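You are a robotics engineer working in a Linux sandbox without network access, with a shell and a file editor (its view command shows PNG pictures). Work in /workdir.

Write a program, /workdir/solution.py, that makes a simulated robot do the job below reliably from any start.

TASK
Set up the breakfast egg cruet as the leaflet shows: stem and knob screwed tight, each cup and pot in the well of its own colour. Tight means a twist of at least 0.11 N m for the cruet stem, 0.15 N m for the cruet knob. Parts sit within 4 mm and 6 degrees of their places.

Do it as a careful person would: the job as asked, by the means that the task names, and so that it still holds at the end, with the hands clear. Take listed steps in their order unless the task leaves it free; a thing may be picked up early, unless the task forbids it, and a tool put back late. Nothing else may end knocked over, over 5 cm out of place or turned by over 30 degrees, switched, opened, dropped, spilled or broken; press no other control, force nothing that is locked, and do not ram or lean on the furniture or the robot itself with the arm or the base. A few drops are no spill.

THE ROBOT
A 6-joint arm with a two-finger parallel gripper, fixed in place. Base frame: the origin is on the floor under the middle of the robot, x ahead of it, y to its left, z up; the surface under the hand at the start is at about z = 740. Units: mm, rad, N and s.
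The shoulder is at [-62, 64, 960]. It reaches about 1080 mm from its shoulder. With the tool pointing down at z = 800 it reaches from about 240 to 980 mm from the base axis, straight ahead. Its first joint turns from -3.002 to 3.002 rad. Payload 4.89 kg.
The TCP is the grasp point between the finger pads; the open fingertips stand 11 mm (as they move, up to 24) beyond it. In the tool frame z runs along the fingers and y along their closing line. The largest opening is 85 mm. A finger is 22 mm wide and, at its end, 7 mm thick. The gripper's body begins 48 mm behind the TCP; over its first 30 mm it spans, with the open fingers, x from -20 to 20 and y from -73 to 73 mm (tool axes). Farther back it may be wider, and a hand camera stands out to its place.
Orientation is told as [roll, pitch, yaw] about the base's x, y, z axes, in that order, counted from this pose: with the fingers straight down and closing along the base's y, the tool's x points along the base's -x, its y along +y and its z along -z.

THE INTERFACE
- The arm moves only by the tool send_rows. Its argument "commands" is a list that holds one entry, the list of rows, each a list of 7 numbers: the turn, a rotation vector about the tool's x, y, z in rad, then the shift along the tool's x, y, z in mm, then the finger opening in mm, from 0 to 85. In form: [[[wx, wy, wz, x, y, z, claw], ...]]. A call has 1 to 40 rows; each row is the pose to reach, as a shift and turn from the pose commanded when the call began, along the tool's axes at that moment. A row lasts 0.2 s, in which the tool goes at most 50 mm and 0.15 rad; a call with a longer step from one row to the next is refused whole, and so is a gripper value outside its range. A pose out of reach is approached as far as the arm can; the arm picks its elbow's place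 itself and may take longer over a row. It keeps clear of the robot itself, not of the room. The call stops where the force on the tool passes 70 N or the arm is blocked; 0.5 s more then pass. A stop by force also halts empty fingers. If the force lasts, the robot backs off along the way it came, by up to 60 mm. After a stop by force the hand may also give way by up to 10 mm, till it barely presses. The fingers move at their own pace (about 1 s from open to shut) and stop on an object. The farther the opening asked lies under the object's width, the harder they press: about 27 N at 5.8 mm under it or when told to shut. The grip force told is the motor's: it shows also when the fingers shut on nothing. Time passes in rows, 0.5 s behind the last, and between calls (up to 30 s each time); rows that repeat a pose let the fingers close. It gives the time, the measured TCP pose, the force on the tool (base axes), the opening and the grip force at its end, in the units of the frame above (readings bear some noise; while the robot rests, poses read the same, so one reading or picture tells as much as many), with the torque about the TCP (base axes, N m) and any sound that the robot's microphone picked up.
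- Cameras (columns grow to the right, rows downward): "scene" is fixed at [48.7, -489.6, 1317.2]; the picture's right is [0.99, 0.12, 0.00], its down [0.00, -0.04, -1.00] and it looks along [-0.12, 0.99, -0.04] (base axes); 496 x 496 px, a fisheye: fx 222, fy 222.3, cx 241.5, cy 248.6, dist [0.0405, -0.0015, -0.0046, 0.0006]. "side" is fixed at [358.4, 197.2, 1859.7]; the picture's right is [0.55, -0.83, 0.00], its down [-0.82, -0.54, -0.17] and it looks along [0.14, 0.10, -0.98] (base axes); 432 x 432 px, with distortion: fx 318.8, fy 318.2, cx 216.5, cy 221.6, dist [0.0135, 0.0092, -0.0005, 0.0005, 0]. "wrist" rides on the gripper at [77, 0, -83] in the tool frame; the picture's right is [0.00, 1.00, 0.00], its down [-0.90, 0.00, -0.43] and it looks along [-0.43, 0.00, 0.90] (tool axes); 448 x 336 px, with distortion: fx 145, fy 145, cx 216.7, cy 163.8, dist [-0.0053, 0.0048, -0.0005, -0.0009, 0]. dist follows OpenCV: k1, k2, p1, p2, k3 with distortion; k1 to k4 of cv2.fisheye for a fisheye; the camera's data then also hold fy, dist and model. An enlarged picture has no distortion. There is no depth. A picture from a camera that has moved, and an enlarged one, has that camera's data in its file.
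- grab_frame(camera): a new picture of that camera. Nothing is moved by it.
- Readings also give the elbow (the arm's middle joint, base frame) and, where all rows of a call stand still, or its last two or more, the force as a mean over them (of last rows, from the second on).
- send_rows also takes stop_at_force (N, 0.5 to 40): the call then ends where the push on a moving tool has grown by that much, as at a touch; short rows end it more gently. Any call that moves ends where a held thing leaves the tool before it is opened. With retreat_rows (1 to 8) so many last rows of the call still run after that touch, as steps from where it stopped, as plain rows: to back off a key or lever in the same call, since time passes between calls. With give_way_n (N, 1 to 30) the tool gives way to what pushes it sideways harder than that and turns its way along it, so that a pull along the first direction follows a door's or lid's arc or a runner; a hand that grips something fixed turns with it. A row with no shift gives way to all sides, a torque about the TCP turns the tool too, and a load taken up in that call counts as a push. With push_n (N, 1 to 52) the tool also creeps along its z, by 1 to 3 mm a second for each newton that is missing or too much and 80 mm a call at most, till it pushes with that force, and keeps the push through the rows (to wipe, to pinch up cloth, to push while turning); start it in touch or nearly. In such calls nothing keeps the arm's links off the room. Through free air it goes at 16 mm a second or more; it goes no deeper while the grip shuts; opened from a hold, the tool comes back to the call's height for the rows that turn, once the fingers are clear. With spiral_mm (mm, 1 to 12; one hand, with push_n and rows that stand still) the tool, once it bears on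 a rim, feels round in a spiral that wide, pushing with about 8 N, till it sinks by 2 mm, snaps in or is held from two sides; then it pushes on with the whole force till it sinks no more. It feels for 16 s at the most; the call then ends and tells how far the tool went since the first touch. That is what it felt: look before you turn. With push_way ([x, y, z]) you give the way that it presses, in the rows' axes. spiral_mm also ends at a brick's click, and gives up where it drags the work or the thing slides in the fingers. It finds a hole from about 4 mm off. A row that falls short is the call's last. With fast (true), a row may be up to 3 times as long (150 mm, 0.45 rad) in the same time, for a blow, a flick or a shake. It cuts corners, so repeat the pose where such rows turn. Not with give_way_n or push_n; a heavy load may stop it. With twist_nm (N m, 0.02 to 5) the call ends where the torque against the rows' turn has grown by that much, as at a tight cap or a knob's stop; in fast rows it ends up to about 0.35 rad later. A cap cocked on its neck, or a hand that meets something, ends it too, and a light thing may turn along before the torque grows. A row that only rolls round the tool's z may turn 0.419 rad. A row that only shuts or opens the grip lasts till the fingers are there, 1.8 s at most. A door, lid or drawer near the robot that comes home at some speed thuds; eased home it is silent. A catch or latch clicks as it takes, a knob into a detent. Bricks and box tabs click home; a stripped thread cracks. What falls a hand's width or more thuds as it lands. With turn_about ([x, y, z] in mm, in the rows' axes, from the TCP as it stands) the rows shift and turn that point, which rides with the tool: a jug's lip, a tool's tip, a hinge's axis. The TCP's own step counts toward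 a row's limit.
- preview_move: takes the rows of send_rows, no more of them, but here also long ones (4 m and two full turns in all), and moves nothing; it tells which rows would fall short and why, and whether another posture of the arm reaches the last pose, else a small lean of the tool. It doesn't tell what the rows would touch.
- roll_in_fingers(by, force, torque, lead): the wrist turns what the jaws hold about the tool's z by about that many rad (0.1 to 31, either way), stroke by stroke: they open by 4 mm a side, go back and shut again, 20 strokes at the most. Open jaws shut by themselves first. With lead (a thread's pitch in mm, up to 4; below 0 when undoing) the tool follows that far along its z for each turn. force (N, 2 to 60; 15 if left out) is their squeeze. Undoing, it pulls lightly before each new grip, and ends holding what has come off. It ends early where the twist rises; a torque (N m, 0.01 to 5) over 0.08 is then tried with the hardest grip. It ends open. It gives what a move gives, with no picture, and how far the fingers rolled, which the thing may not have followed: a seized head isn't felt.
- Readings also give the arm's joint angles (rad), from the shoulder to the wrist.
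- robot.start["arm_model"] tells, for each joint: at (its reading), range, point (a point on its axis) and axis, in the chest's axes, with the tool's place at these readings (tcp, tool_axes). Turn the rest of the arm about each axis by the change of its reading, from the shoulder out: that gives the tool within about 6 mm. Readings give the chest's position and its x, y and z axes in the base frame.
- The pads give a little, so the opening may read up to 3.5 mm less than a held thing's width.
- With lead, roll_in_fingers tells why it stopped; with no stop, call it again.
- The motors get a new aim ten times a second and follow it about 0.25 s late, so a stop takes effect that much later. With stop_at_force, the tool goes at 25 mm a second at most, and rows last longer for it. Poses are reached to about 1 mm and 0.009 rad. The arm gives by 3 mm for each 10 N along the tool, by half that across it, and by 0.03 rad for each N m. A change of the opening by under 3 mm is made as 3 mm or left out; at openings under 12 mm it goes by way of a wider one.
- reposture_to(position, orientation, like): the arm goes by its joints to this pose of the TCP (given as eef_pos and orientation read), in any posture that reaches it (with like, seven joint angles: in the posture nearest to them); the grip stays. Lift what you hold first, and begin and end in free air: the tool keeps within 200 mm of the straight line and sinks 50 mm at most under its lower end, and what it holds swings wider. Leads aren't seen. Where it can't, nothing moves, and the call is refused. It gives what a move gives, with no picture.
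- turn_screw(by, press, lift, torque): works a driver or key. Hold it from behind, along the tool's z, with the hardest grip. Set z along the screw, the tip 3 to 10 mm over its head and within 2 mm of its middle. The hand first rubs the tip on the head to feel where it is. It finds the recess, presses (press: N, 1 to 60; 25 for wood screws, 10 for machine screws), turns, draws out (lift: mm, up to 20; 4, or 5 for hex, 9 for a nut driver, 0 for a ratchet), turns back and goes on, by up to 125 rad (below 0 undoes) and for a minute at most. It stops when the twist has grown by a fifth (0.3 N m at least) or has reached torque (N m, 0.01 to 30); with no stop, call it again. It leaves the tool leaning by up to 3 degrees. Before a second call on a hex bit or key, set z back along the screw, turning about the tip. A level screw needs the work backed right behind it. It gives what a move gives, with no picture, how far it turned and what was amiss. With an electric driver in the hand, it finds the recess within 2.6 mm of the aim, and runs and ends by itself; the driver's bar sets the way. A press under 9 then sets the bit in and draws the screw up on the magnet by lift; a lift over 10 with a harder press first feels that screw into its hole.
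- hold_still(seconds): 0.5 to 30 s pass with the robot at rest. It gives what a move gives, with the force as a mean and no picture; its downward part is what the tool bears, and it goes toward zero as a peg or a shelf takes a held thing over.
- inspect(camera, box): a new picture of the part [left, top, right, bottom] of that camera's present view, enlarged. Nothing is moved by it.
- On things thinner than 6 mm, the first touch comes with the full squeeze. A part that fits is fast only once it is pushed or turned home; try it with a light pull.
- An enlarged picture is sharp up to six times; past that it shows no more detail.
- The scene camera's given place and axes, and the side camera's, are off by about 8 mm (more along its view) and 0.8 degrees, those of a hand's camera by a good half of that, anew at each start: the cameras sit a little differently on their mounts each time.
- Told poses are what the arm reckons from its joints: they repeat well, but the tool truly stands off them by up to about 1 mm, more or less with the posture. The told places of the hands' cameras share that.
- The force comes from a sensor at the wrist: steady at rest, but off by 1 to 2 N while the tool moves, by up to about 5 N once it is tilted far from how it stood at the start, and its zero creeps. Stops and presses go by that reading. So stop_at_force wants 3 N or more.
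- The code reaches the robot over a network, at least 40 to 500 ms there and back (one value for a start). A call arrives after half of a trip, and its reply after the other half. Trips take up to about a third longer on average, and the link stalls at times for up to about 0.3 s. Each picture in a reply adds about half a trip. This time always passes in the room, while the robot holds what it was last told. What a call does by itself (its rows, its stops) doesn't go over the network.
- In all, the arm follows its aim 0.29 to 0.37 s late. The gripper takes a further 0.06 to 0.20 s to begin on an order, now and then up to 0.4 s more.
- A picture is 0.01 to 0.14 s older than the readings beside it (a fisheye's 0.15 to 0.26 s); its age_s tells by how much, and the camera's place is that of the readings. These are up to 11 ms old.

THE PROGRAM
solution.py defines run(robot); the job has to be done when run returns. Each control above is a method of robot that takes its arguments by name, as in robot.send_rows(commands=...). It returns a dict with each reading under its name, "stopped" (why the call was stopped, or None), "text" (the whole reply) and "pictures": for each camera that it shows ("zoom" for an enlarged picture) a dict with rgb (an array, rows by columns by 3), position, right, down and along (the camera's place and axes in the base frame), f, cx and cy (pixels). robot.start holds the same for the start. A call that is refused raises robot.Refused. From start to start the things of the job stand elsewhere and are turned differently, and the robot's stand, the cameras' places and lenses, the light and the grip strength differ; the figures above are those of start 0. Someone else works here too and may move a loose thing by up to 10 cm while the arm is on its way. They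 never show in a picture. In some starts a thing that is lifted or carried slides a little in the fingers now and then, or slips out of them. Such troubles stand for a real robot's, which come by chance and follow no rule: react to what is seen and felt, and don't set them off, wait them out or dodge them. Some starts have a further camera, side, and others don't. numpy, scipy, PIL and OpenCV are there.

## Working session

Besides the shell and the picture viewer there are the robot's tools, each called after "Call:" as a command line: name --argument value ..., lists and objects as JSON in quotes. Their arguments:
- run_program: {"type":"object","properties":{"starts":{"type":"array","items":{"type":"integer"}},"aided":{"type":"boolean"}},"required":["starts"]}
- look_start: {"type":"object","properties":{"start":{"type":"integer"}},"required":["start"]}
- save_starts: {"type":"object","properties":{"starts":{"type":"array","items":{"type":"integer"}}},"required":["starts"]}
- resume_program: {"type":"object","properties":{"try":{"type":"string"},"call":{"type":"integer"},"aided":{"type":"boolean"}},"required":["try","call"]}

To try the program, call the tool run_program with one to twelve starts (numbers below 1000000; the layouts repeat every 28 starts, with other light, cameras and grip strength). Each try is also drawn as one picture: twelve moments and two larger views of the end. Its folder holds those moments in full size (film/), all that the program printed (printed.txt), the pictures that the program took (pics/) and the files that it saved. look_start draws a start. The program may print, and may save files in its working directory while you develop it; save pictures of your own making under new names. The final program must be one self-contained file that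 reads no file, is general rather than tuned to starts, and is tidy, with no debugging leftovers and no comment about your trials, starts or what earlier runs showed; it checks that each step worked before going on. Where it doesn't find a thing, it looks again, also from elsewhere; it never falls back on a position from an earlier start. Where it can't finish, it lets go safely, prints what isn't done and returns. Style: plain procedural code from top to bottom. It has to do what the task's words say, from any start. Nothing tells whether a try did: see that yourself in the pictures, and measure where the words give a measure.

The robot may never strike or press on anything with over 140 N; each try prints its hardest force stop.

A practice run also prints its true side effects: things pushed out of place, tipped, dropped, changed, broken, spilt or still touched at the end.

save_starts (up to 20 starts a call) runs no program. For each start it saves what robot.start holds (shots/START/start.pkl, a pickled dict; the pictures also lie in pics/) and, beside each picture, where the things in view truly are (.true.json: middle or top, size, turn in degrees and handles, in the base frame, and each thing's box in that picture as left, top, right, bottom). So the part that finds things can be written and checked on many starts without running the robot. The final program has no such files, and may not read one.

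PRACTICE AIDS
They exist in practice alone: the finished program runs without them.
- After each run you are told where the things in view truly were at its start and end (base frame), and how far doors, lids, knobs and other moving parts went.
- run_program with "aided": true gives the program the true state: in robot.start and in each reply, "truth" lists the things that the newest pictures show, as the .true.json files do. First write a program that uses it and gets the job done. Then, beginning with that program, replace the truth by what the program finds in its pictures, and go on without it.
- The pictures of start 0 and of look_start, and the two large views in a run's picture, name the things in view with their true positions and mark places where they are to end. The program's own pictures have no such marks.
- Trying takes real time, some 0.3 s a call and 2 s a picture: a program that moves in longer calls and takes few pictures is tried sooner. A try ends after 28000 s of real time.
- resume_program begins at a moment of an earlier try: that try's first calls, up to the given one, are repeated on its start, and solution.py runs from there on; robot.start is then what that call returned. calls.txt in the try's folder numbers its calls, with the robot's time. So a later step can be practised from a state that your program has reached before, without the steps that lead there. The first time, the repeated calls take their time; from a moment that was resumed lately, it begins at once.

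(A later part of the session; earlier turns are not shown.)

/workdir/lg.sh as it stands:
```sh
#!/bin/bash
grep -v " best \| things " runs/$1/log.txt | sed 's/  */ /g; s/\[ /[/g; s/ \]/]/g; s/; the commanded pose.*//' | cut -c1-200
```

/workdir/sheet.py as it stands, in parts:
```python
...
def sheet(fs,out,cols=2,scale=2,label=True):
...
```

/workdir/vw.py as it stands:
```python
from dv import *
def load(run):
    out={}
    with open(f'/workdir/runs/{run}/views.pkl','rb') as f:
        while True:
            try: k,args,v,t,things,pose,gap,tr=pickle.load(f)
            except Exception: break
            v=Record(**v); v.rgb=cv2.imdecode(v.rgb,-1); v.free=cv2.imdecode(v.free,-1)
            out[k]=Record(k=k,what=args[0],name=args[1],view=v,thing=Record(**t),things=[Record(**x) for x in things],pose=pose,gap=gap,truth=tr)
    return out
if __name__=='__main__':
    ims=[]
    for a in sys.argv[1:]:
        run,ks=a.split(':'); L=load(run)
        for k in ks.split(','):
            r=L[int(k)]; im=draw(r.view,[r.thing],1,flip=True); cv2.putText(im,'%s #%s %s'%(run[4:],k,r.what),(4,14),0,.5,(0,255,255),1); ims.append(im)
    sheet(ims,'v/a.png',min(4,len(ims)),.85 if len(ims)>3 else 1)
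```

```bash
cd /workdir; ./lg.sh 014_start22 | sed -n '1,75p' | cut -c1-190; grep -n "^38[0-9] " runs/014_start22/full.txt | sed 's/| joint angles.*chest axes[^|]*//' | cut -c1-400
```

```text
c23 t46 base <base [641.2 269.7 740.] yaw 43.7 s 0.94> 0.13 [-0.66 0.18 5.55 0. 0.01 0.01] 
c44 t77 board <leaflet [804.6 581.7 740.] yaw 45.6 s 0.93> 
c44 t77 board <rack [453.3 643.7 740.] yaw 138.6 s 0.76> 
c44 t77 board <tray [888.5 199.9 740.] yaw 44.9 s 0.98> 
c47 t115 confirm stem <stem [948.3 88.9 740.] yaw 0.0 s 0.58> [0.04 0.2 -0.02] [-0.05 -0.09 0.19] #1 
c54 t126 closed stem 22.00 [-0.08 0.64 0.5 0. 0.] [-0.2 -0.1 1.] 
c58 t136 hold stem 0.86 [0.43 0.39 0.56] [-0. 0.62 0.] tight 0.82 [0.45 0.39 0.] #2 
c59 t136 support base <base [641. 269.7 740.] yaw 43.7 s 0.93> [-0.21 0.04 0.] #3 | true-seen [-1. 1.3 0.] tilt 0 yaw -136.0
c61 t139 over stem [0.06 0.21 -0.42 0. -0.] 
c62 t143 lowered stem 3.88 [0.06 0.31 3.88 0. -0.] [-0.7 -0.5 0.4] 22.00 
c65 t154 turned [-6.1 3.9 5.9] [640.5 270.3 849.5 -2.68 0.] None 
c67 t158 pulled True 5.70 [-0.8 -0.4 0.4] [0.8 -1.4 -0.3 0. -0.] 
c70 t223 rolled stem [641.3 271.1 846.8 -2.33 -0.01] [0.4 -0.2 0.7] None 
c71 t257 rolled stem [641.1 270.8 846.5 0.31 0.01] [0.1 -0.5 -0.7] the twist at the wrist rose to the torque asked for 
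c73 t263 tighten stem [0. 0. 0. -0.2 0.] [-0.06, -0.05, -0.21] [-0.5 0.4 0.5] 22.00 stopped in row 9: the torque grew by the amount asked
c76 t267 tighten stem [0. 0. 0. -0.03 -0.] [0.06, 0.04, -0.2] [0.2 -0.3 -0.1] 22.00 stopped in row 3: the torque grew by the amount asked
c79 t270 seated stem <stem [641.7 270.5 757.4] yaw 43.7 s 0.73> [0.77 0.79 -0.57] 0.06 #4 
c81 t276 confirm ring <ring [1021.8 284.6 739.6] yaw 0.0 s 0.86> [0.81 0.98 -0.43] [-0.05 0.33 -0.52] #5 | true-seen [-1.8 1.4 0.4] tilt 0 yaw -39.0
c83 t278 confirm ring <ring [1021.9 284.8 739.4] yaw -38.7 s 0.85> [0.11 0.2 -0.17] [-0.05 0.31 -0.53] #6 | true-seen [-1.9 1.2 0.6] tilt 0 yaw -39.0
c90 t290 closed ring 23.60 [-0.08 -0.23 0.22 -0. -0.] [0.1 -0.1 1.8] 
c94 t298 hold ring 0.80 [-0.23 -0.12 -0.22] [-0. 0.82 0.] tight 0.75 [-0.49 -0.14 -0.] #7 | true-seen [-1.7 0.6 0.5] tilt 0 yaw -47.0
c95 t298 support stem <stem [641.6 270.7 758.] yaw 43.7 s 0.63> [0.01 0.16 0.] #8 
c97 t301 over ring [-0.04 -0.5 0.02 -0. 0.] 
c100 t307 lowered ring -0.58 [-0.04 0.1 -0.58 0. -0.] [-0.1 -0.3 0.8] 23.60 
c103 t311 seated ring <ring [641.6 270.7 847.3] yaw 43.7 s 0.74> [0. 0.02 -0.67] 0.15 #9 | true-seen [-2.6 0.3 0.7] tilt 0 yaw -46.0
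c103 t311 ring yaw 1.68 
c106 t317 confirm knob <knob [1028. 170.2 740.1] yaw 0.0 s 0.66> [0.42 1.17 0.13] [0.26 0.01 -0.06] #10 
c113 t328 closed knob 25.90 [-0.01 -0.08 0.29 -0. -0.] [-0.1 -0.4 0.8] 
c117 t337 hold knob 0.70 [1.3 -0.13 -0.5] [0. 0.36 0.] tight 0.67 [0.92 -0.13 -0.26] #11 
c119 t340 over knob [0.65 -0.59 0.09 -0. -0.01] 
c120 t342 lowered knob 0.59 [0.35 -0.19 0.59 0. -0.] [-0.8 -0.1 0.7] 25.90 
c124 t349 confirm knob <knob [521.1 449.2 740.3] yaw 30.1 s 0.71> [-0.11 -0.1 -0.27] [0.24 -0.01 -0.01] #12 
c131 t360 closed knob 25.90 [-0.15 0.27 0.44 -0. -0.] [0.3 -0.9 0.] 
c135 t370 hold knob 0.51 [0.81 0.52 -0.49] [0. 0.6 -0.] tight 0.49 [0.55 0.53 -0.28] #13 
c136 t370 support stem <stem [641.3 270.2 758.] yaw 43.7 s 0.71> [-0.28 -0.42 0.] #14 
c138 t373 over knob [-0.37 -0.28 0.12 0. -0.] 
c139 t376 lowered knob 6.52 [-0.67 0.22 6.52 0. -0.] [0. -0.3 -1.4] 25.90 
c142 t387 turned [-0.3 1.3 4.5] [640.6 270.1 909.5 -2.67 0.] None 
c144 t390 pulled True 4.60 [-1. -0.7 0.1] [-0.4 -0.2 0.2 -0. -0.] 
c147 t462 rolled knob [640.8 269.6 908.6 -2.49 -0.] [-0.1 -1.1 0.1] None 
c148 t531 rolled knob [640.4 269.8 907.1 -2.49 -0.01] [-0.4 -0.8 0.3] None 
c149 t555 rolled knob [640.5 270.1 907.6 0.85 0.] [0.5 -1.3 0.6] the twist at the wrist rose to the torque asked for 
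c151 t561 tighten knob [0. 0. 0. -0.21 0.] [-0.03, 0.03, -0.19] [0.5 0.4 -0.5] 25.90 stopped in row 8: the torque grew by the amount asked
c154 t565 tighten knob [0. 0. 0. -0.04 0.] [0.08, -0.15, -0.19] [-1.1 -0.5 0.9] 25.90 stopped in row 3: the torque grew by the amount asked
c157 t569 seated knob <knob [641.4 269.7 867.4] yaw 43.7 s 0.72> [0.14 -0.57 -0.54] 0.32 #15 
c159 t574 confirm red cup <cup [625.3 473.2 739.1] yaw 0.0 s 0.76> [-0.32 0.58 -0.86] [-0.4 0.8 -0.19] #16 | true-seen [-0.3 0.8 0.9] tilt 0 yaw -114.0
c164 t584 closed red cup 49.70 [-0.14 0.08 0.2 0. -0.] [0.3 -0.6 0.8] 
c168 t593 hold red cup 0.57 [-1.11 0.08 0.33] [-0. 0.2 -0.] tight 0.58 [-1.1 0.06 0.25] #17 | true-seen [-1.5 0.9 1.] tilt 0 yaw 142.0
c169 t593 support base <base [640.9 269.1 740.] yaw 43.6 s 0.94> [-0.12 -0.55 0.] #18 | true-seen [-0.9 0.9 0.] tilt 0 yaw -136.0
c171 t596 over red cup [0.33 0.44 -0.21 0. 0.] 
c172 t600 lowered red cup -0.91 [0.23 0.44 -0.91 0. -0.] [-0.6 -0.5 0.6] 49.70 
c175 t603 seated red cup <cup [648.5 345.9 748.1] yaw 43.6 s 0.71> [0.07 0.56 -1.88] 0.80 #19 | true-seen [-1.8 1.3 1.9] tilt 0 yaw 142.0
c178 t611 confirm yellow cup <cup [335.2 563.7 739.3] yaw 0.0 s 0.67> [-0.77 0.58 -0.73] [-0.31 0.1 -0.94] #20 | true-seen [-1.2 0.3 0.7] tilt 0 yaw -58.0
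c183 t621 closed yellow cup 49.70 [-0.21 0.17 0.18 -0.01 -0.] [0.2 -0.4 1.3] 
c187 t628 hold yellow cup 0.68 [-0.94 -0.37 0.88] [0. 0.35 0.] tight 0.62 [-0.78 -0.32 0.58] #21 | true-seen [-1.8 0.6 1.7] tilt 0 yaw -96.0
c188 t628 support base <base [641.3 269.5 740.] yaw 43.6 s 0.96> [0.44 0.34 0.] #22 | true-seen [-1.3 0.5 0.] tilt 0 yaw -136.0
c190 t632 over yellow cup [0.54 0.96 -0.01 0. -0.] 
c191 t635 lowered yellow cup -1.31 [-0.06 0.36 -1.31 -0.01 -0.] [-0.2 -0.8 0.] 49.70 
c194 t638 seated yellow cup <cup [564.6 265.8 748.2] yaw 43.6 s 0.82> [-0.25 0.09 -1.77] 0.34 #23 | true-seen [-1.7 0.2 1.8] tilt 0 yaw -96.0
c197 t646 confirm green cup <cup [771.1 488.5 739.3] yaw 0.0 s 0.67> [0.03 0.74 -0.66] [-0.32 -0.36 -0.48] #24 | true-seen [-1.1 0.5 0.7] tilt 0 yaw -63.0
c204 t658 closed green cup 49.70 [0.1 -0.08 -0.3 0. -0.] [0.1 0.1 -0.2] 
c208 t668 hold green cup 0.52 [1.47 0.25 -1.47] [0. 1.3 -0.] tight 0.46 [0.46 -0.02 -0.04] #25 | true-seen [-1.6 1.6 -1.1] tilt 0 yaw 80.0
c209 t668 support base <base [640.9 269.8 740.] yaw 43.4 s 0.92> [-0.35 0.26 0.] #26 | true-seen [-0.9 0.2 0.] tilt 0 yaw -136.0
c211 t671 over green cup [-0.45 -0.19 -0.02 0. 0.] 
c212 t675 lowered green cup 0.18 [-0.45 0.01 0.18 0. 0.] [0.3 -0.4 1.4] 49.70 
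c215 t678 seated green cup <cup [717.9 272.1 749.] yaw 43.4 s 0.66> [0.46 -1.28 -1.02] 1.81 #27 | true-seen [-1.3 1.5 1.] tilt 0 yaw 80.0
c218 t687 confirm blue cup <cup [436.6 379.7 739.3] yaw 0.0 s 0.58> [-0.42 1.33 -0.66] [-0.29 -0.54 0.47] #28 | true-seen [-0.6 0.3 0.7] tilt 0 yaw 8.0
c225 t700 closed blue cup 49.70 [-0.09 0.05 -0.5 -0.01 0.01] [0.1 -0.5 0.1] 
c228 t706 hold blue cup 0.63 [-0.76 -0.45 1.4] [0. 0.42 -0.] tight 0.46 [-0.32 -0.34 0.55] #29 | true-seen [-1.3 0.1 2.3] tilt 0 yaw 38.0
c229 t706 support base <base [641.5 269.4 740.] yaw 43.6 s 0.93> [0.52 -0.33 0.] #30 | true-seen [-1.5 0.6 0.] tilt 0 yaw -136.0
c231 t709 over blue cup [0.48 -0.6 0.55 0. 0.] 
c232 t713 lowered blue cup -1.65 [0.18 0.2 -1.65 0. 0.] [0.4 -0.1 0.] 49.70 
c235 t716 seated blue cup <cup [634.1 193. 748.2] yaw 43.5 s 0.78> [0.19 -0.21 -1.76] 0.82 #31 | true-seen [-1.1 0.7 1.8] tilt 0 yaw 38.0
c238 t724 confirm white pot <pot [527.1 720.2 740.] yaw 0.0 s 0.66> [-0.24 0.25 0.01] [0.2 -0.05 0.06] #32 | true-seen [-2.1 0.8 -0.] tilt 0 yaw 129.0
c243 t734 closed white pot 31.70 [0.05 -0.02 0.19 0. -0.] [-0.1 -0.2 1.2] 
380:380 send_rows {'commands': (11, [0.0, 0.0, 0.0, 0.19, -0.17, 45.09, 40.0]), 'stop_at_force': 4.0} -> time_s: 1003.0 | eef_pos: [431.9, 661.4, 869.6] | orientation: [0.003, -0.003, 0.85] | wrist_force: [0.8, 0.3, 0.5] | ft_torque: [-0.02, 0.1, 0.0] | finger_gap: 40.3 | gripper_force: 0.0 
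381:381 send_rows {'commands': (2, [0.0, 0.0, 0.0, -0.21, -0.33, -0.41, 40.0])} -> time_s: 1004.2 | eef_pos: [432.0, 661.5, 870.7] | orientation: [-0.003, 0.003, 0.843] | wrist_force: [-0.1, -0.1, 0.4] | ft_torque: [0.04, -0.01, 0.0] | finger_gap: 40.3 | gripper_force: 0.2 
382:382 send_rows {'commands': (2, [-0.0, -0.0, -0.01, -0.07, -0.32, 0.69, 40.0])} -> time_s: 1005.4 | eef_pos: [433.3, 661.4, 869.9] | orientation: [0.005, 0.002, 0.853] | wrist_force: [0.1, -0.1, 0.1] | ft_torque: [0.02, 0.02, 0.0] | finger_gap: 40.3 | gripper_force: 0.1 
383:383 send_rows {'commands': (2, [0.0, 0.0, 0.0, 0.0, 0.0, 0.0, 0.0])} -> time_s: 1007.0 | eef_pos: [433.3, 661.4, 870.0] | orientation: [0.005, 0.002, 0.852] | wrist_force: [-0.1, -0.2, 0.4] | mean force: [0.07, -0.23, 0.32] | ft_torque: [0.03, -0.02, -0.01] | finger_gap: 20.9 | gripper_force: 31.7 
384:384 send_rows {'commands': (9, [0.0, 0.0, 0.0, 0.17, 0.42, -85.0, 0.0])} -> time_s: 1009.6 | eef_pos: [432.7, 661.1, 954.9] | orientation: [-0.003, 0.003, 0.852] | wrist_force: [0.6, -0.7, -0.9] | ft_torque: [0.1, 0.08, -0.03] | finger_gap: 5.2 | gripper_force: 29.8 
385:385 send_rows {'commands': (5, [-0.0, -0.0, 0.0, 0.96, 0.2, -75.0, 40.0])} -> time_s: 1012.4 | eef_pos: [431.6, 660.6, 1029.6] | orientation: [0.002, -0.002, 0.847] | wrist_force: [0.1, 0.0, -0.1] | mean force: [-0.12, -0.19, -0.11] | ft_torque: [0.01, 0.02, -0.02] | finger_gap: 40.0 | gripper_force: 0.1 | heard: thud
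386:386 inspect {'camera': 'wrist', 'box': [179, 124, 255, 181]} -> 5.83 times; it has an f, cx and cy of its own
387:387 send_rows {'commands': (17, [0.0, -0.91, -0.0, 41.97, -54.75, 93.77, 40.0])} -> time_s: 1017.8 | eef_pos: [444.2, 593.6, 935.7] | orientation: [-0.002, -0.904, 0.849] | wrist_force: [0.5, -0.5, 0.2] | mean force: [0.25, -0.55, -0.25] | ft_torque: [0.01, 0.06, 0.11] | finger_gap: 40.0 | gripper_force: 0.0 
388:388 inspect {'camera': 'wrist', 'box': [141, 48, 293, 162]} -> 2.92 times; it has an f, cx and cy of its own
389:389 send_rows {'commands': (3, [-0.0, -0.0, 0.0, 12.45, -1.08, 28.01, 40.0])} -> time_s: 1020.3 | eef_pos: [455.4, 603.1, 908.5] | orientation: [-0.005, -0.913, 0.85] | wrist_force: [0.4, 0.0, -0.6] | ft_torque: [0.03, -0.02, 0.07] | finger_gap: 40.0 | gripper_force: 0.0 
```

```bash
cd /workdir; python3 - <<'E'
import ast
for l in open('runs/014_start22/truths.txt'):
    n,rest=l.split(' ',1); T=ast.literal_eval(rest)
    if 378<=int(n)<=387: print(n,[t[1:] for t in T if 'spoon' in t[0] and 'ring' not in t[0]])
E
grep "closed spoon\|hold spoon\|confirm spoon" runs/014_start22/log.txt | cut -c1-220; python3 vw.py 014_start0:55,56,57,58,60,64,68,70
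```

```text
378 [([665.0, 293.0, 844.0], 0, 131.0), ([432.0, 663.0, 812.0], 0, -42.0), ([472.0, 627.0, 812.0], 0, -42.0), ([513.0, 591.0, 812.0], 0, -42.0)]
379 [([665.0, 293.0, 844.0], 0, 131.0), ([432.0, 663.0, 812.0], 0, -42.0), ([472.0, 627.0, 812.0], 0, -42.0), ([513.0, 591.0, 812.0], 0, -42.0)]
380 [([665.0, 293.0, 844.0], 0, 131.0), ([432.0, 663.0, 812.0], 0, -42.0), ([472.0, 627.0, 812.0], 0, -42.0), ([513.0, 591.0, 812.0], 0, -42.0)]
381 [([665.0, 293.0, 844.0], 0, 131.0), ([432.0, 663.0, 812.0], 0, -42.0), ([472.0, 627.0, 812.0], 0, -42.0), ([513.0, 591.0, 812.0], 0, -42.0)]
382 [([665.0, 293.0, 844.0], 0, 131.0), ([432.0, 663.0, 812.0], 0, -42.0), ([472.0, 627.0, 812.0], 0, -42.0), ([513.0, 591.0, 812.0], 0, -42.0)]
383 [([665.0, 293.0, 844.0], 0, 131.0), ([432.0, 662.0, 812.0], 1, -41.0), ([472.0, 627.0, 812.0], 0, -42.0), ([513.0, 591.0, 812.0], 0, -42.0)]
384 [([665.0, 293.0, 844.0], 0, 131.0), ([433.0, 662.0, 895.0], 1, 49.0), ([473.0, 626.0, 812.0], 0, -41.0), ([514.0, 590.0, 812.0], 0, -41.0)]
385 [([665.0, 293.0, 844.0], 0, 131.0), ([433.0, 661.0, 812.0], 0, 58.0), ([473.0, 626.0, 812.0], 0, -42.0), ([514.0, 591.0, 812.0], 0, -42.0)]
386 [([665.0, 293.0, 844.0], 0, 131.0), ([433.0, 661.0, 812.0], 0, 58.0), ([473.0, 626.0, 812.0], 0, -42.0), ([514.0, 591.0, 812.0], 0, -42.0)]
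387 [([665.0, 293.0, 844.0], 0, 131.0), ([433.0, 661.0, 812.0], 0, 58.0), ([473.0, 626.0, 812.0], 0, -42.0), ([514.0, 591.0, 812.0], 0, -42.0)]
c354 t948 confirm spoon <spoon [391.4 697.1 754. ] yaw -41.4 s 0.40> [-1.21 -0.12 -0.03] None #56 | true-seen [-0.4  0.9  0. ] tilt 0 yaw -42.0
c361 t960 closed spoon 20.90 [-1.06  0.29  0.41  0.    0.  ] [1.  0.3 0.6] 
c365 t971 hold spoon 0.74 [-3.84 -0.89  2.18] [ 0.55 -0.98  0.01] tight 0.51 [-0.08 -0.46  0.03] #57 | true-seen [-0.3  1.4  2.9] tilt 1 yaw 135.0
c377 t996 confirm spoon <spoon [432.3 661.3 754. ] yaw -41.4 s 0.41> [-0.8  -0.2  -0.01] None #60 | true-seen [-0.3  1.7  0. ] tilt 0 yaw -42.0
c383 t1007 closed spoon 20.90 [ 1.01  0.06 -0.01  0.   -0.  ] [-0.1 -0.2  0.4] 
c386 t1012 confirm spoon <spoon [429.7 659.1 838.9] yaw -41.4 s 0.17> [-2.71 -1.13  0.01] None #61 | true-seen [  3.6   1.5 -84.9] tilt 0 yaw 58.0
c388 t1018 confirm spoon <spoon [474.6 626.4 753.9] yaw -41.4 s 0.68> [ 1.    0.56 -0.07] None #62 | true-seen [-1.6 -0.4  0.1] tilt 0 yaw -42.0
c395 t1030 closed spoon 20.90 [ 0.65  0.31  0.35 -0.    0.01] [-0.8 -0.1 -0.3] 
c399 t1039 hold spoon 0.85 [-1.17  0.48 -0.89] [-0.34 -0.94  0.  ] tight 0.79 [-1.68  0.15 -0.11] #63 | true-seen [-1.3  0.3 -0.8] tilt 1 yaw -49.0
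c410 t1059 confirm spoon <spoon [514.1 588.9 754. ] yaw -41.4 s 0.37> [ 0.02 -1.23  0.  ] None #66 | true-seen [-0.1  2.1 -0. ] tilt 0 yaw -42.0
c417 t1071 closed spoon 20.90 [-0.14  0.08 -0.72  0.   -0.01] [0.2 0.  0.3] 
c421 t1080 hold spoon 0.80 [-2.91  1.67  2.48] [-0.67 -0.44  0.01] tight 0.40 [0.1  0.74 0.01] #67 | true-seen [-0.   0.4  2.4] tilt 1 yaw 41.0
```

View /workdir/v/a.png

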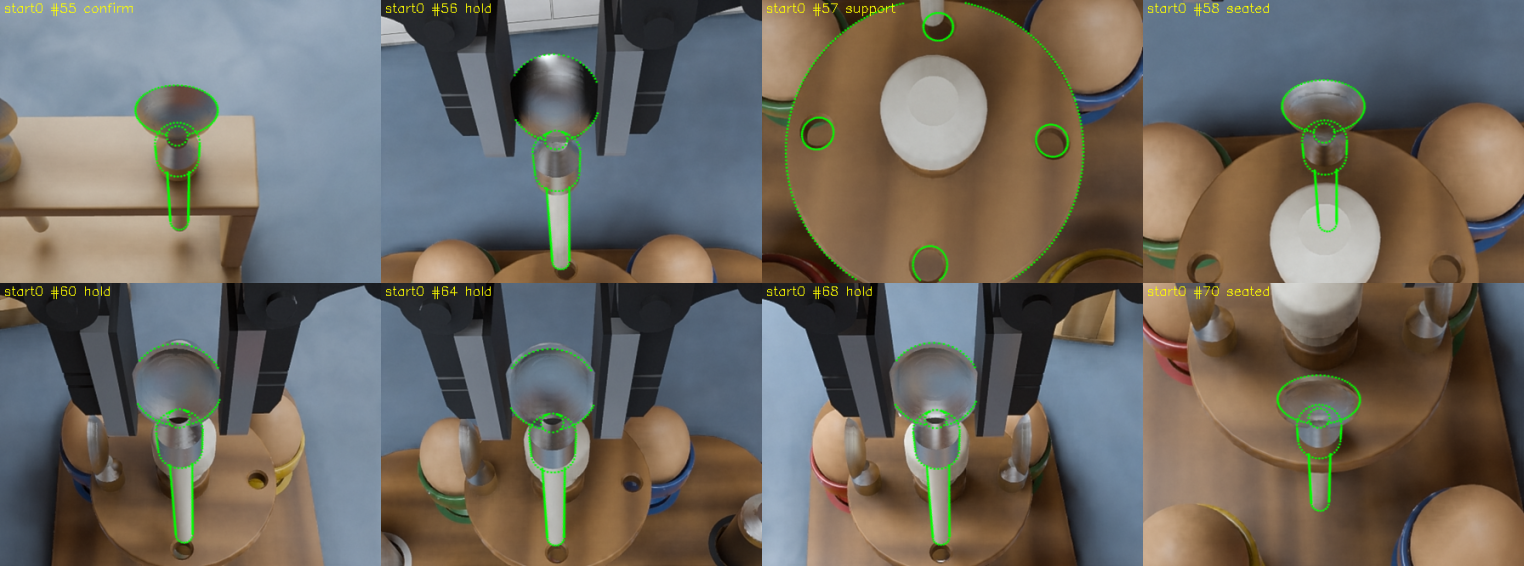

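```bash
cd /workdir; cat t10.py; python3 - <<'E'
from vw import *
L=load('014_start0'); M=load('014_start22')
ims=[]
for r in (L[55],L[58],L[70],L[60],M[62],M[61]):
    im=cv2.resize(r.view.rgb[::-1,::-1,::-1],None,fx=1.4,fy=1.4,interpolation=cv2.INTER_CUBIC); ims.append(im)
sheet(ims,'v/a.png',3,1)
E
```

```text
from dv import *
import dv
# plans of all grips on the surveyed layouts
for s in map(int,sys.argv[1:]):
    things=[Record(**t) for t in pickle.load(open(f'v/things{s}.pkl','rb'))]; t0=time.time()
    base,leaf,rack,tray=things[:4]
    if rack.axes[:,1]@(rack.place-SHOULDER)<0: rack.axes=turn(np.pi*UP)@rack.axes
    parts=[]; pool=things[4:]
    for k,c in PARTS:
        p=[t for t in pool if t.kind==k and t.colour==c][0]; pool=[t for t in pool if t is not p]; parts.append(p)
    for h in RACK_HOLES:
        p=Record(**vars(thing_at('spoon',on(rack,*h,14),rack.axes)),colour='steel'); parts.append(p); things.append(p)
    job=Record(parts=parts,things=things,base=base,rack=rack,held=None,opening=85,pose=np.r_[base.place[:2],1150,bearing(base.place),0],wells=dict(zip(('red','yellow','green','blue','white','black'),CUP_WELLS+POT_WELLS)),footprints=[t.place[:2] for t in things])
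    assign_seats(job); out=[]
    for p in parts:
      if p.seat is None: assign_holes(job)
      for rep in range(2):
        try:
            job.opening=GRIPS[p.kind][1]+18
            g=best_pose(job,*rate_grips(job,p),False); route(job,backed(g,75),())
            c1=min(clearance(job,np.array([g,backed(g,35),backed(g,75)]),job.opening,[p]))
            job.pose=g; job.axes=tool_axes(g); take_hold(job,p,p); job.opening=0
            def goto(q): job.pose=q; job.axes=tool_axes(q); p.place,p.axes=q[:3]+job.axes@job.hold.place,job.axes@job.hold.axes
            goto(shifted(g,(85 if p.kind=='spoon' else 25)*UP)); job.opening=GRIPS[p.kind][1]
            stage=p.kind in TWISTS and abs(g[4])>.03
            site=free_site(job,p) if stage else site_of(p)
            q=plan_seating(job,site,not stage,0); r=np.array(route(job,shifted(q,((0 if stage else SEATS[p.kind][0])+12)*UP),()))
            c2=min(clearance(job,np.array([q,backed(q,35),backed(q,75)]),job.opening+10,[p.support] if p.kind=='egg' else []))
            goto(q); job.held=None; job.pose=backed(q,75); p.done=not stage
            if p.kind=='stem': p.axes=base.axes
            if abs(g[4])>.3 or min(c1,c2)<7 or stage: out.append('%s %.0f° %.0f/%.0f'%(p.kind,np.degrees(g[4]),c1,c2))
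            if not stage: break
        except Stuck as e: out.append('STUCK %s'%e); job.held=None; st=site_of(p); p.place,p.axes=st.place,st.axes; break
    print(s,' | '.join(out),'%.0fs'%(time.time()-t0),flush=True)
```

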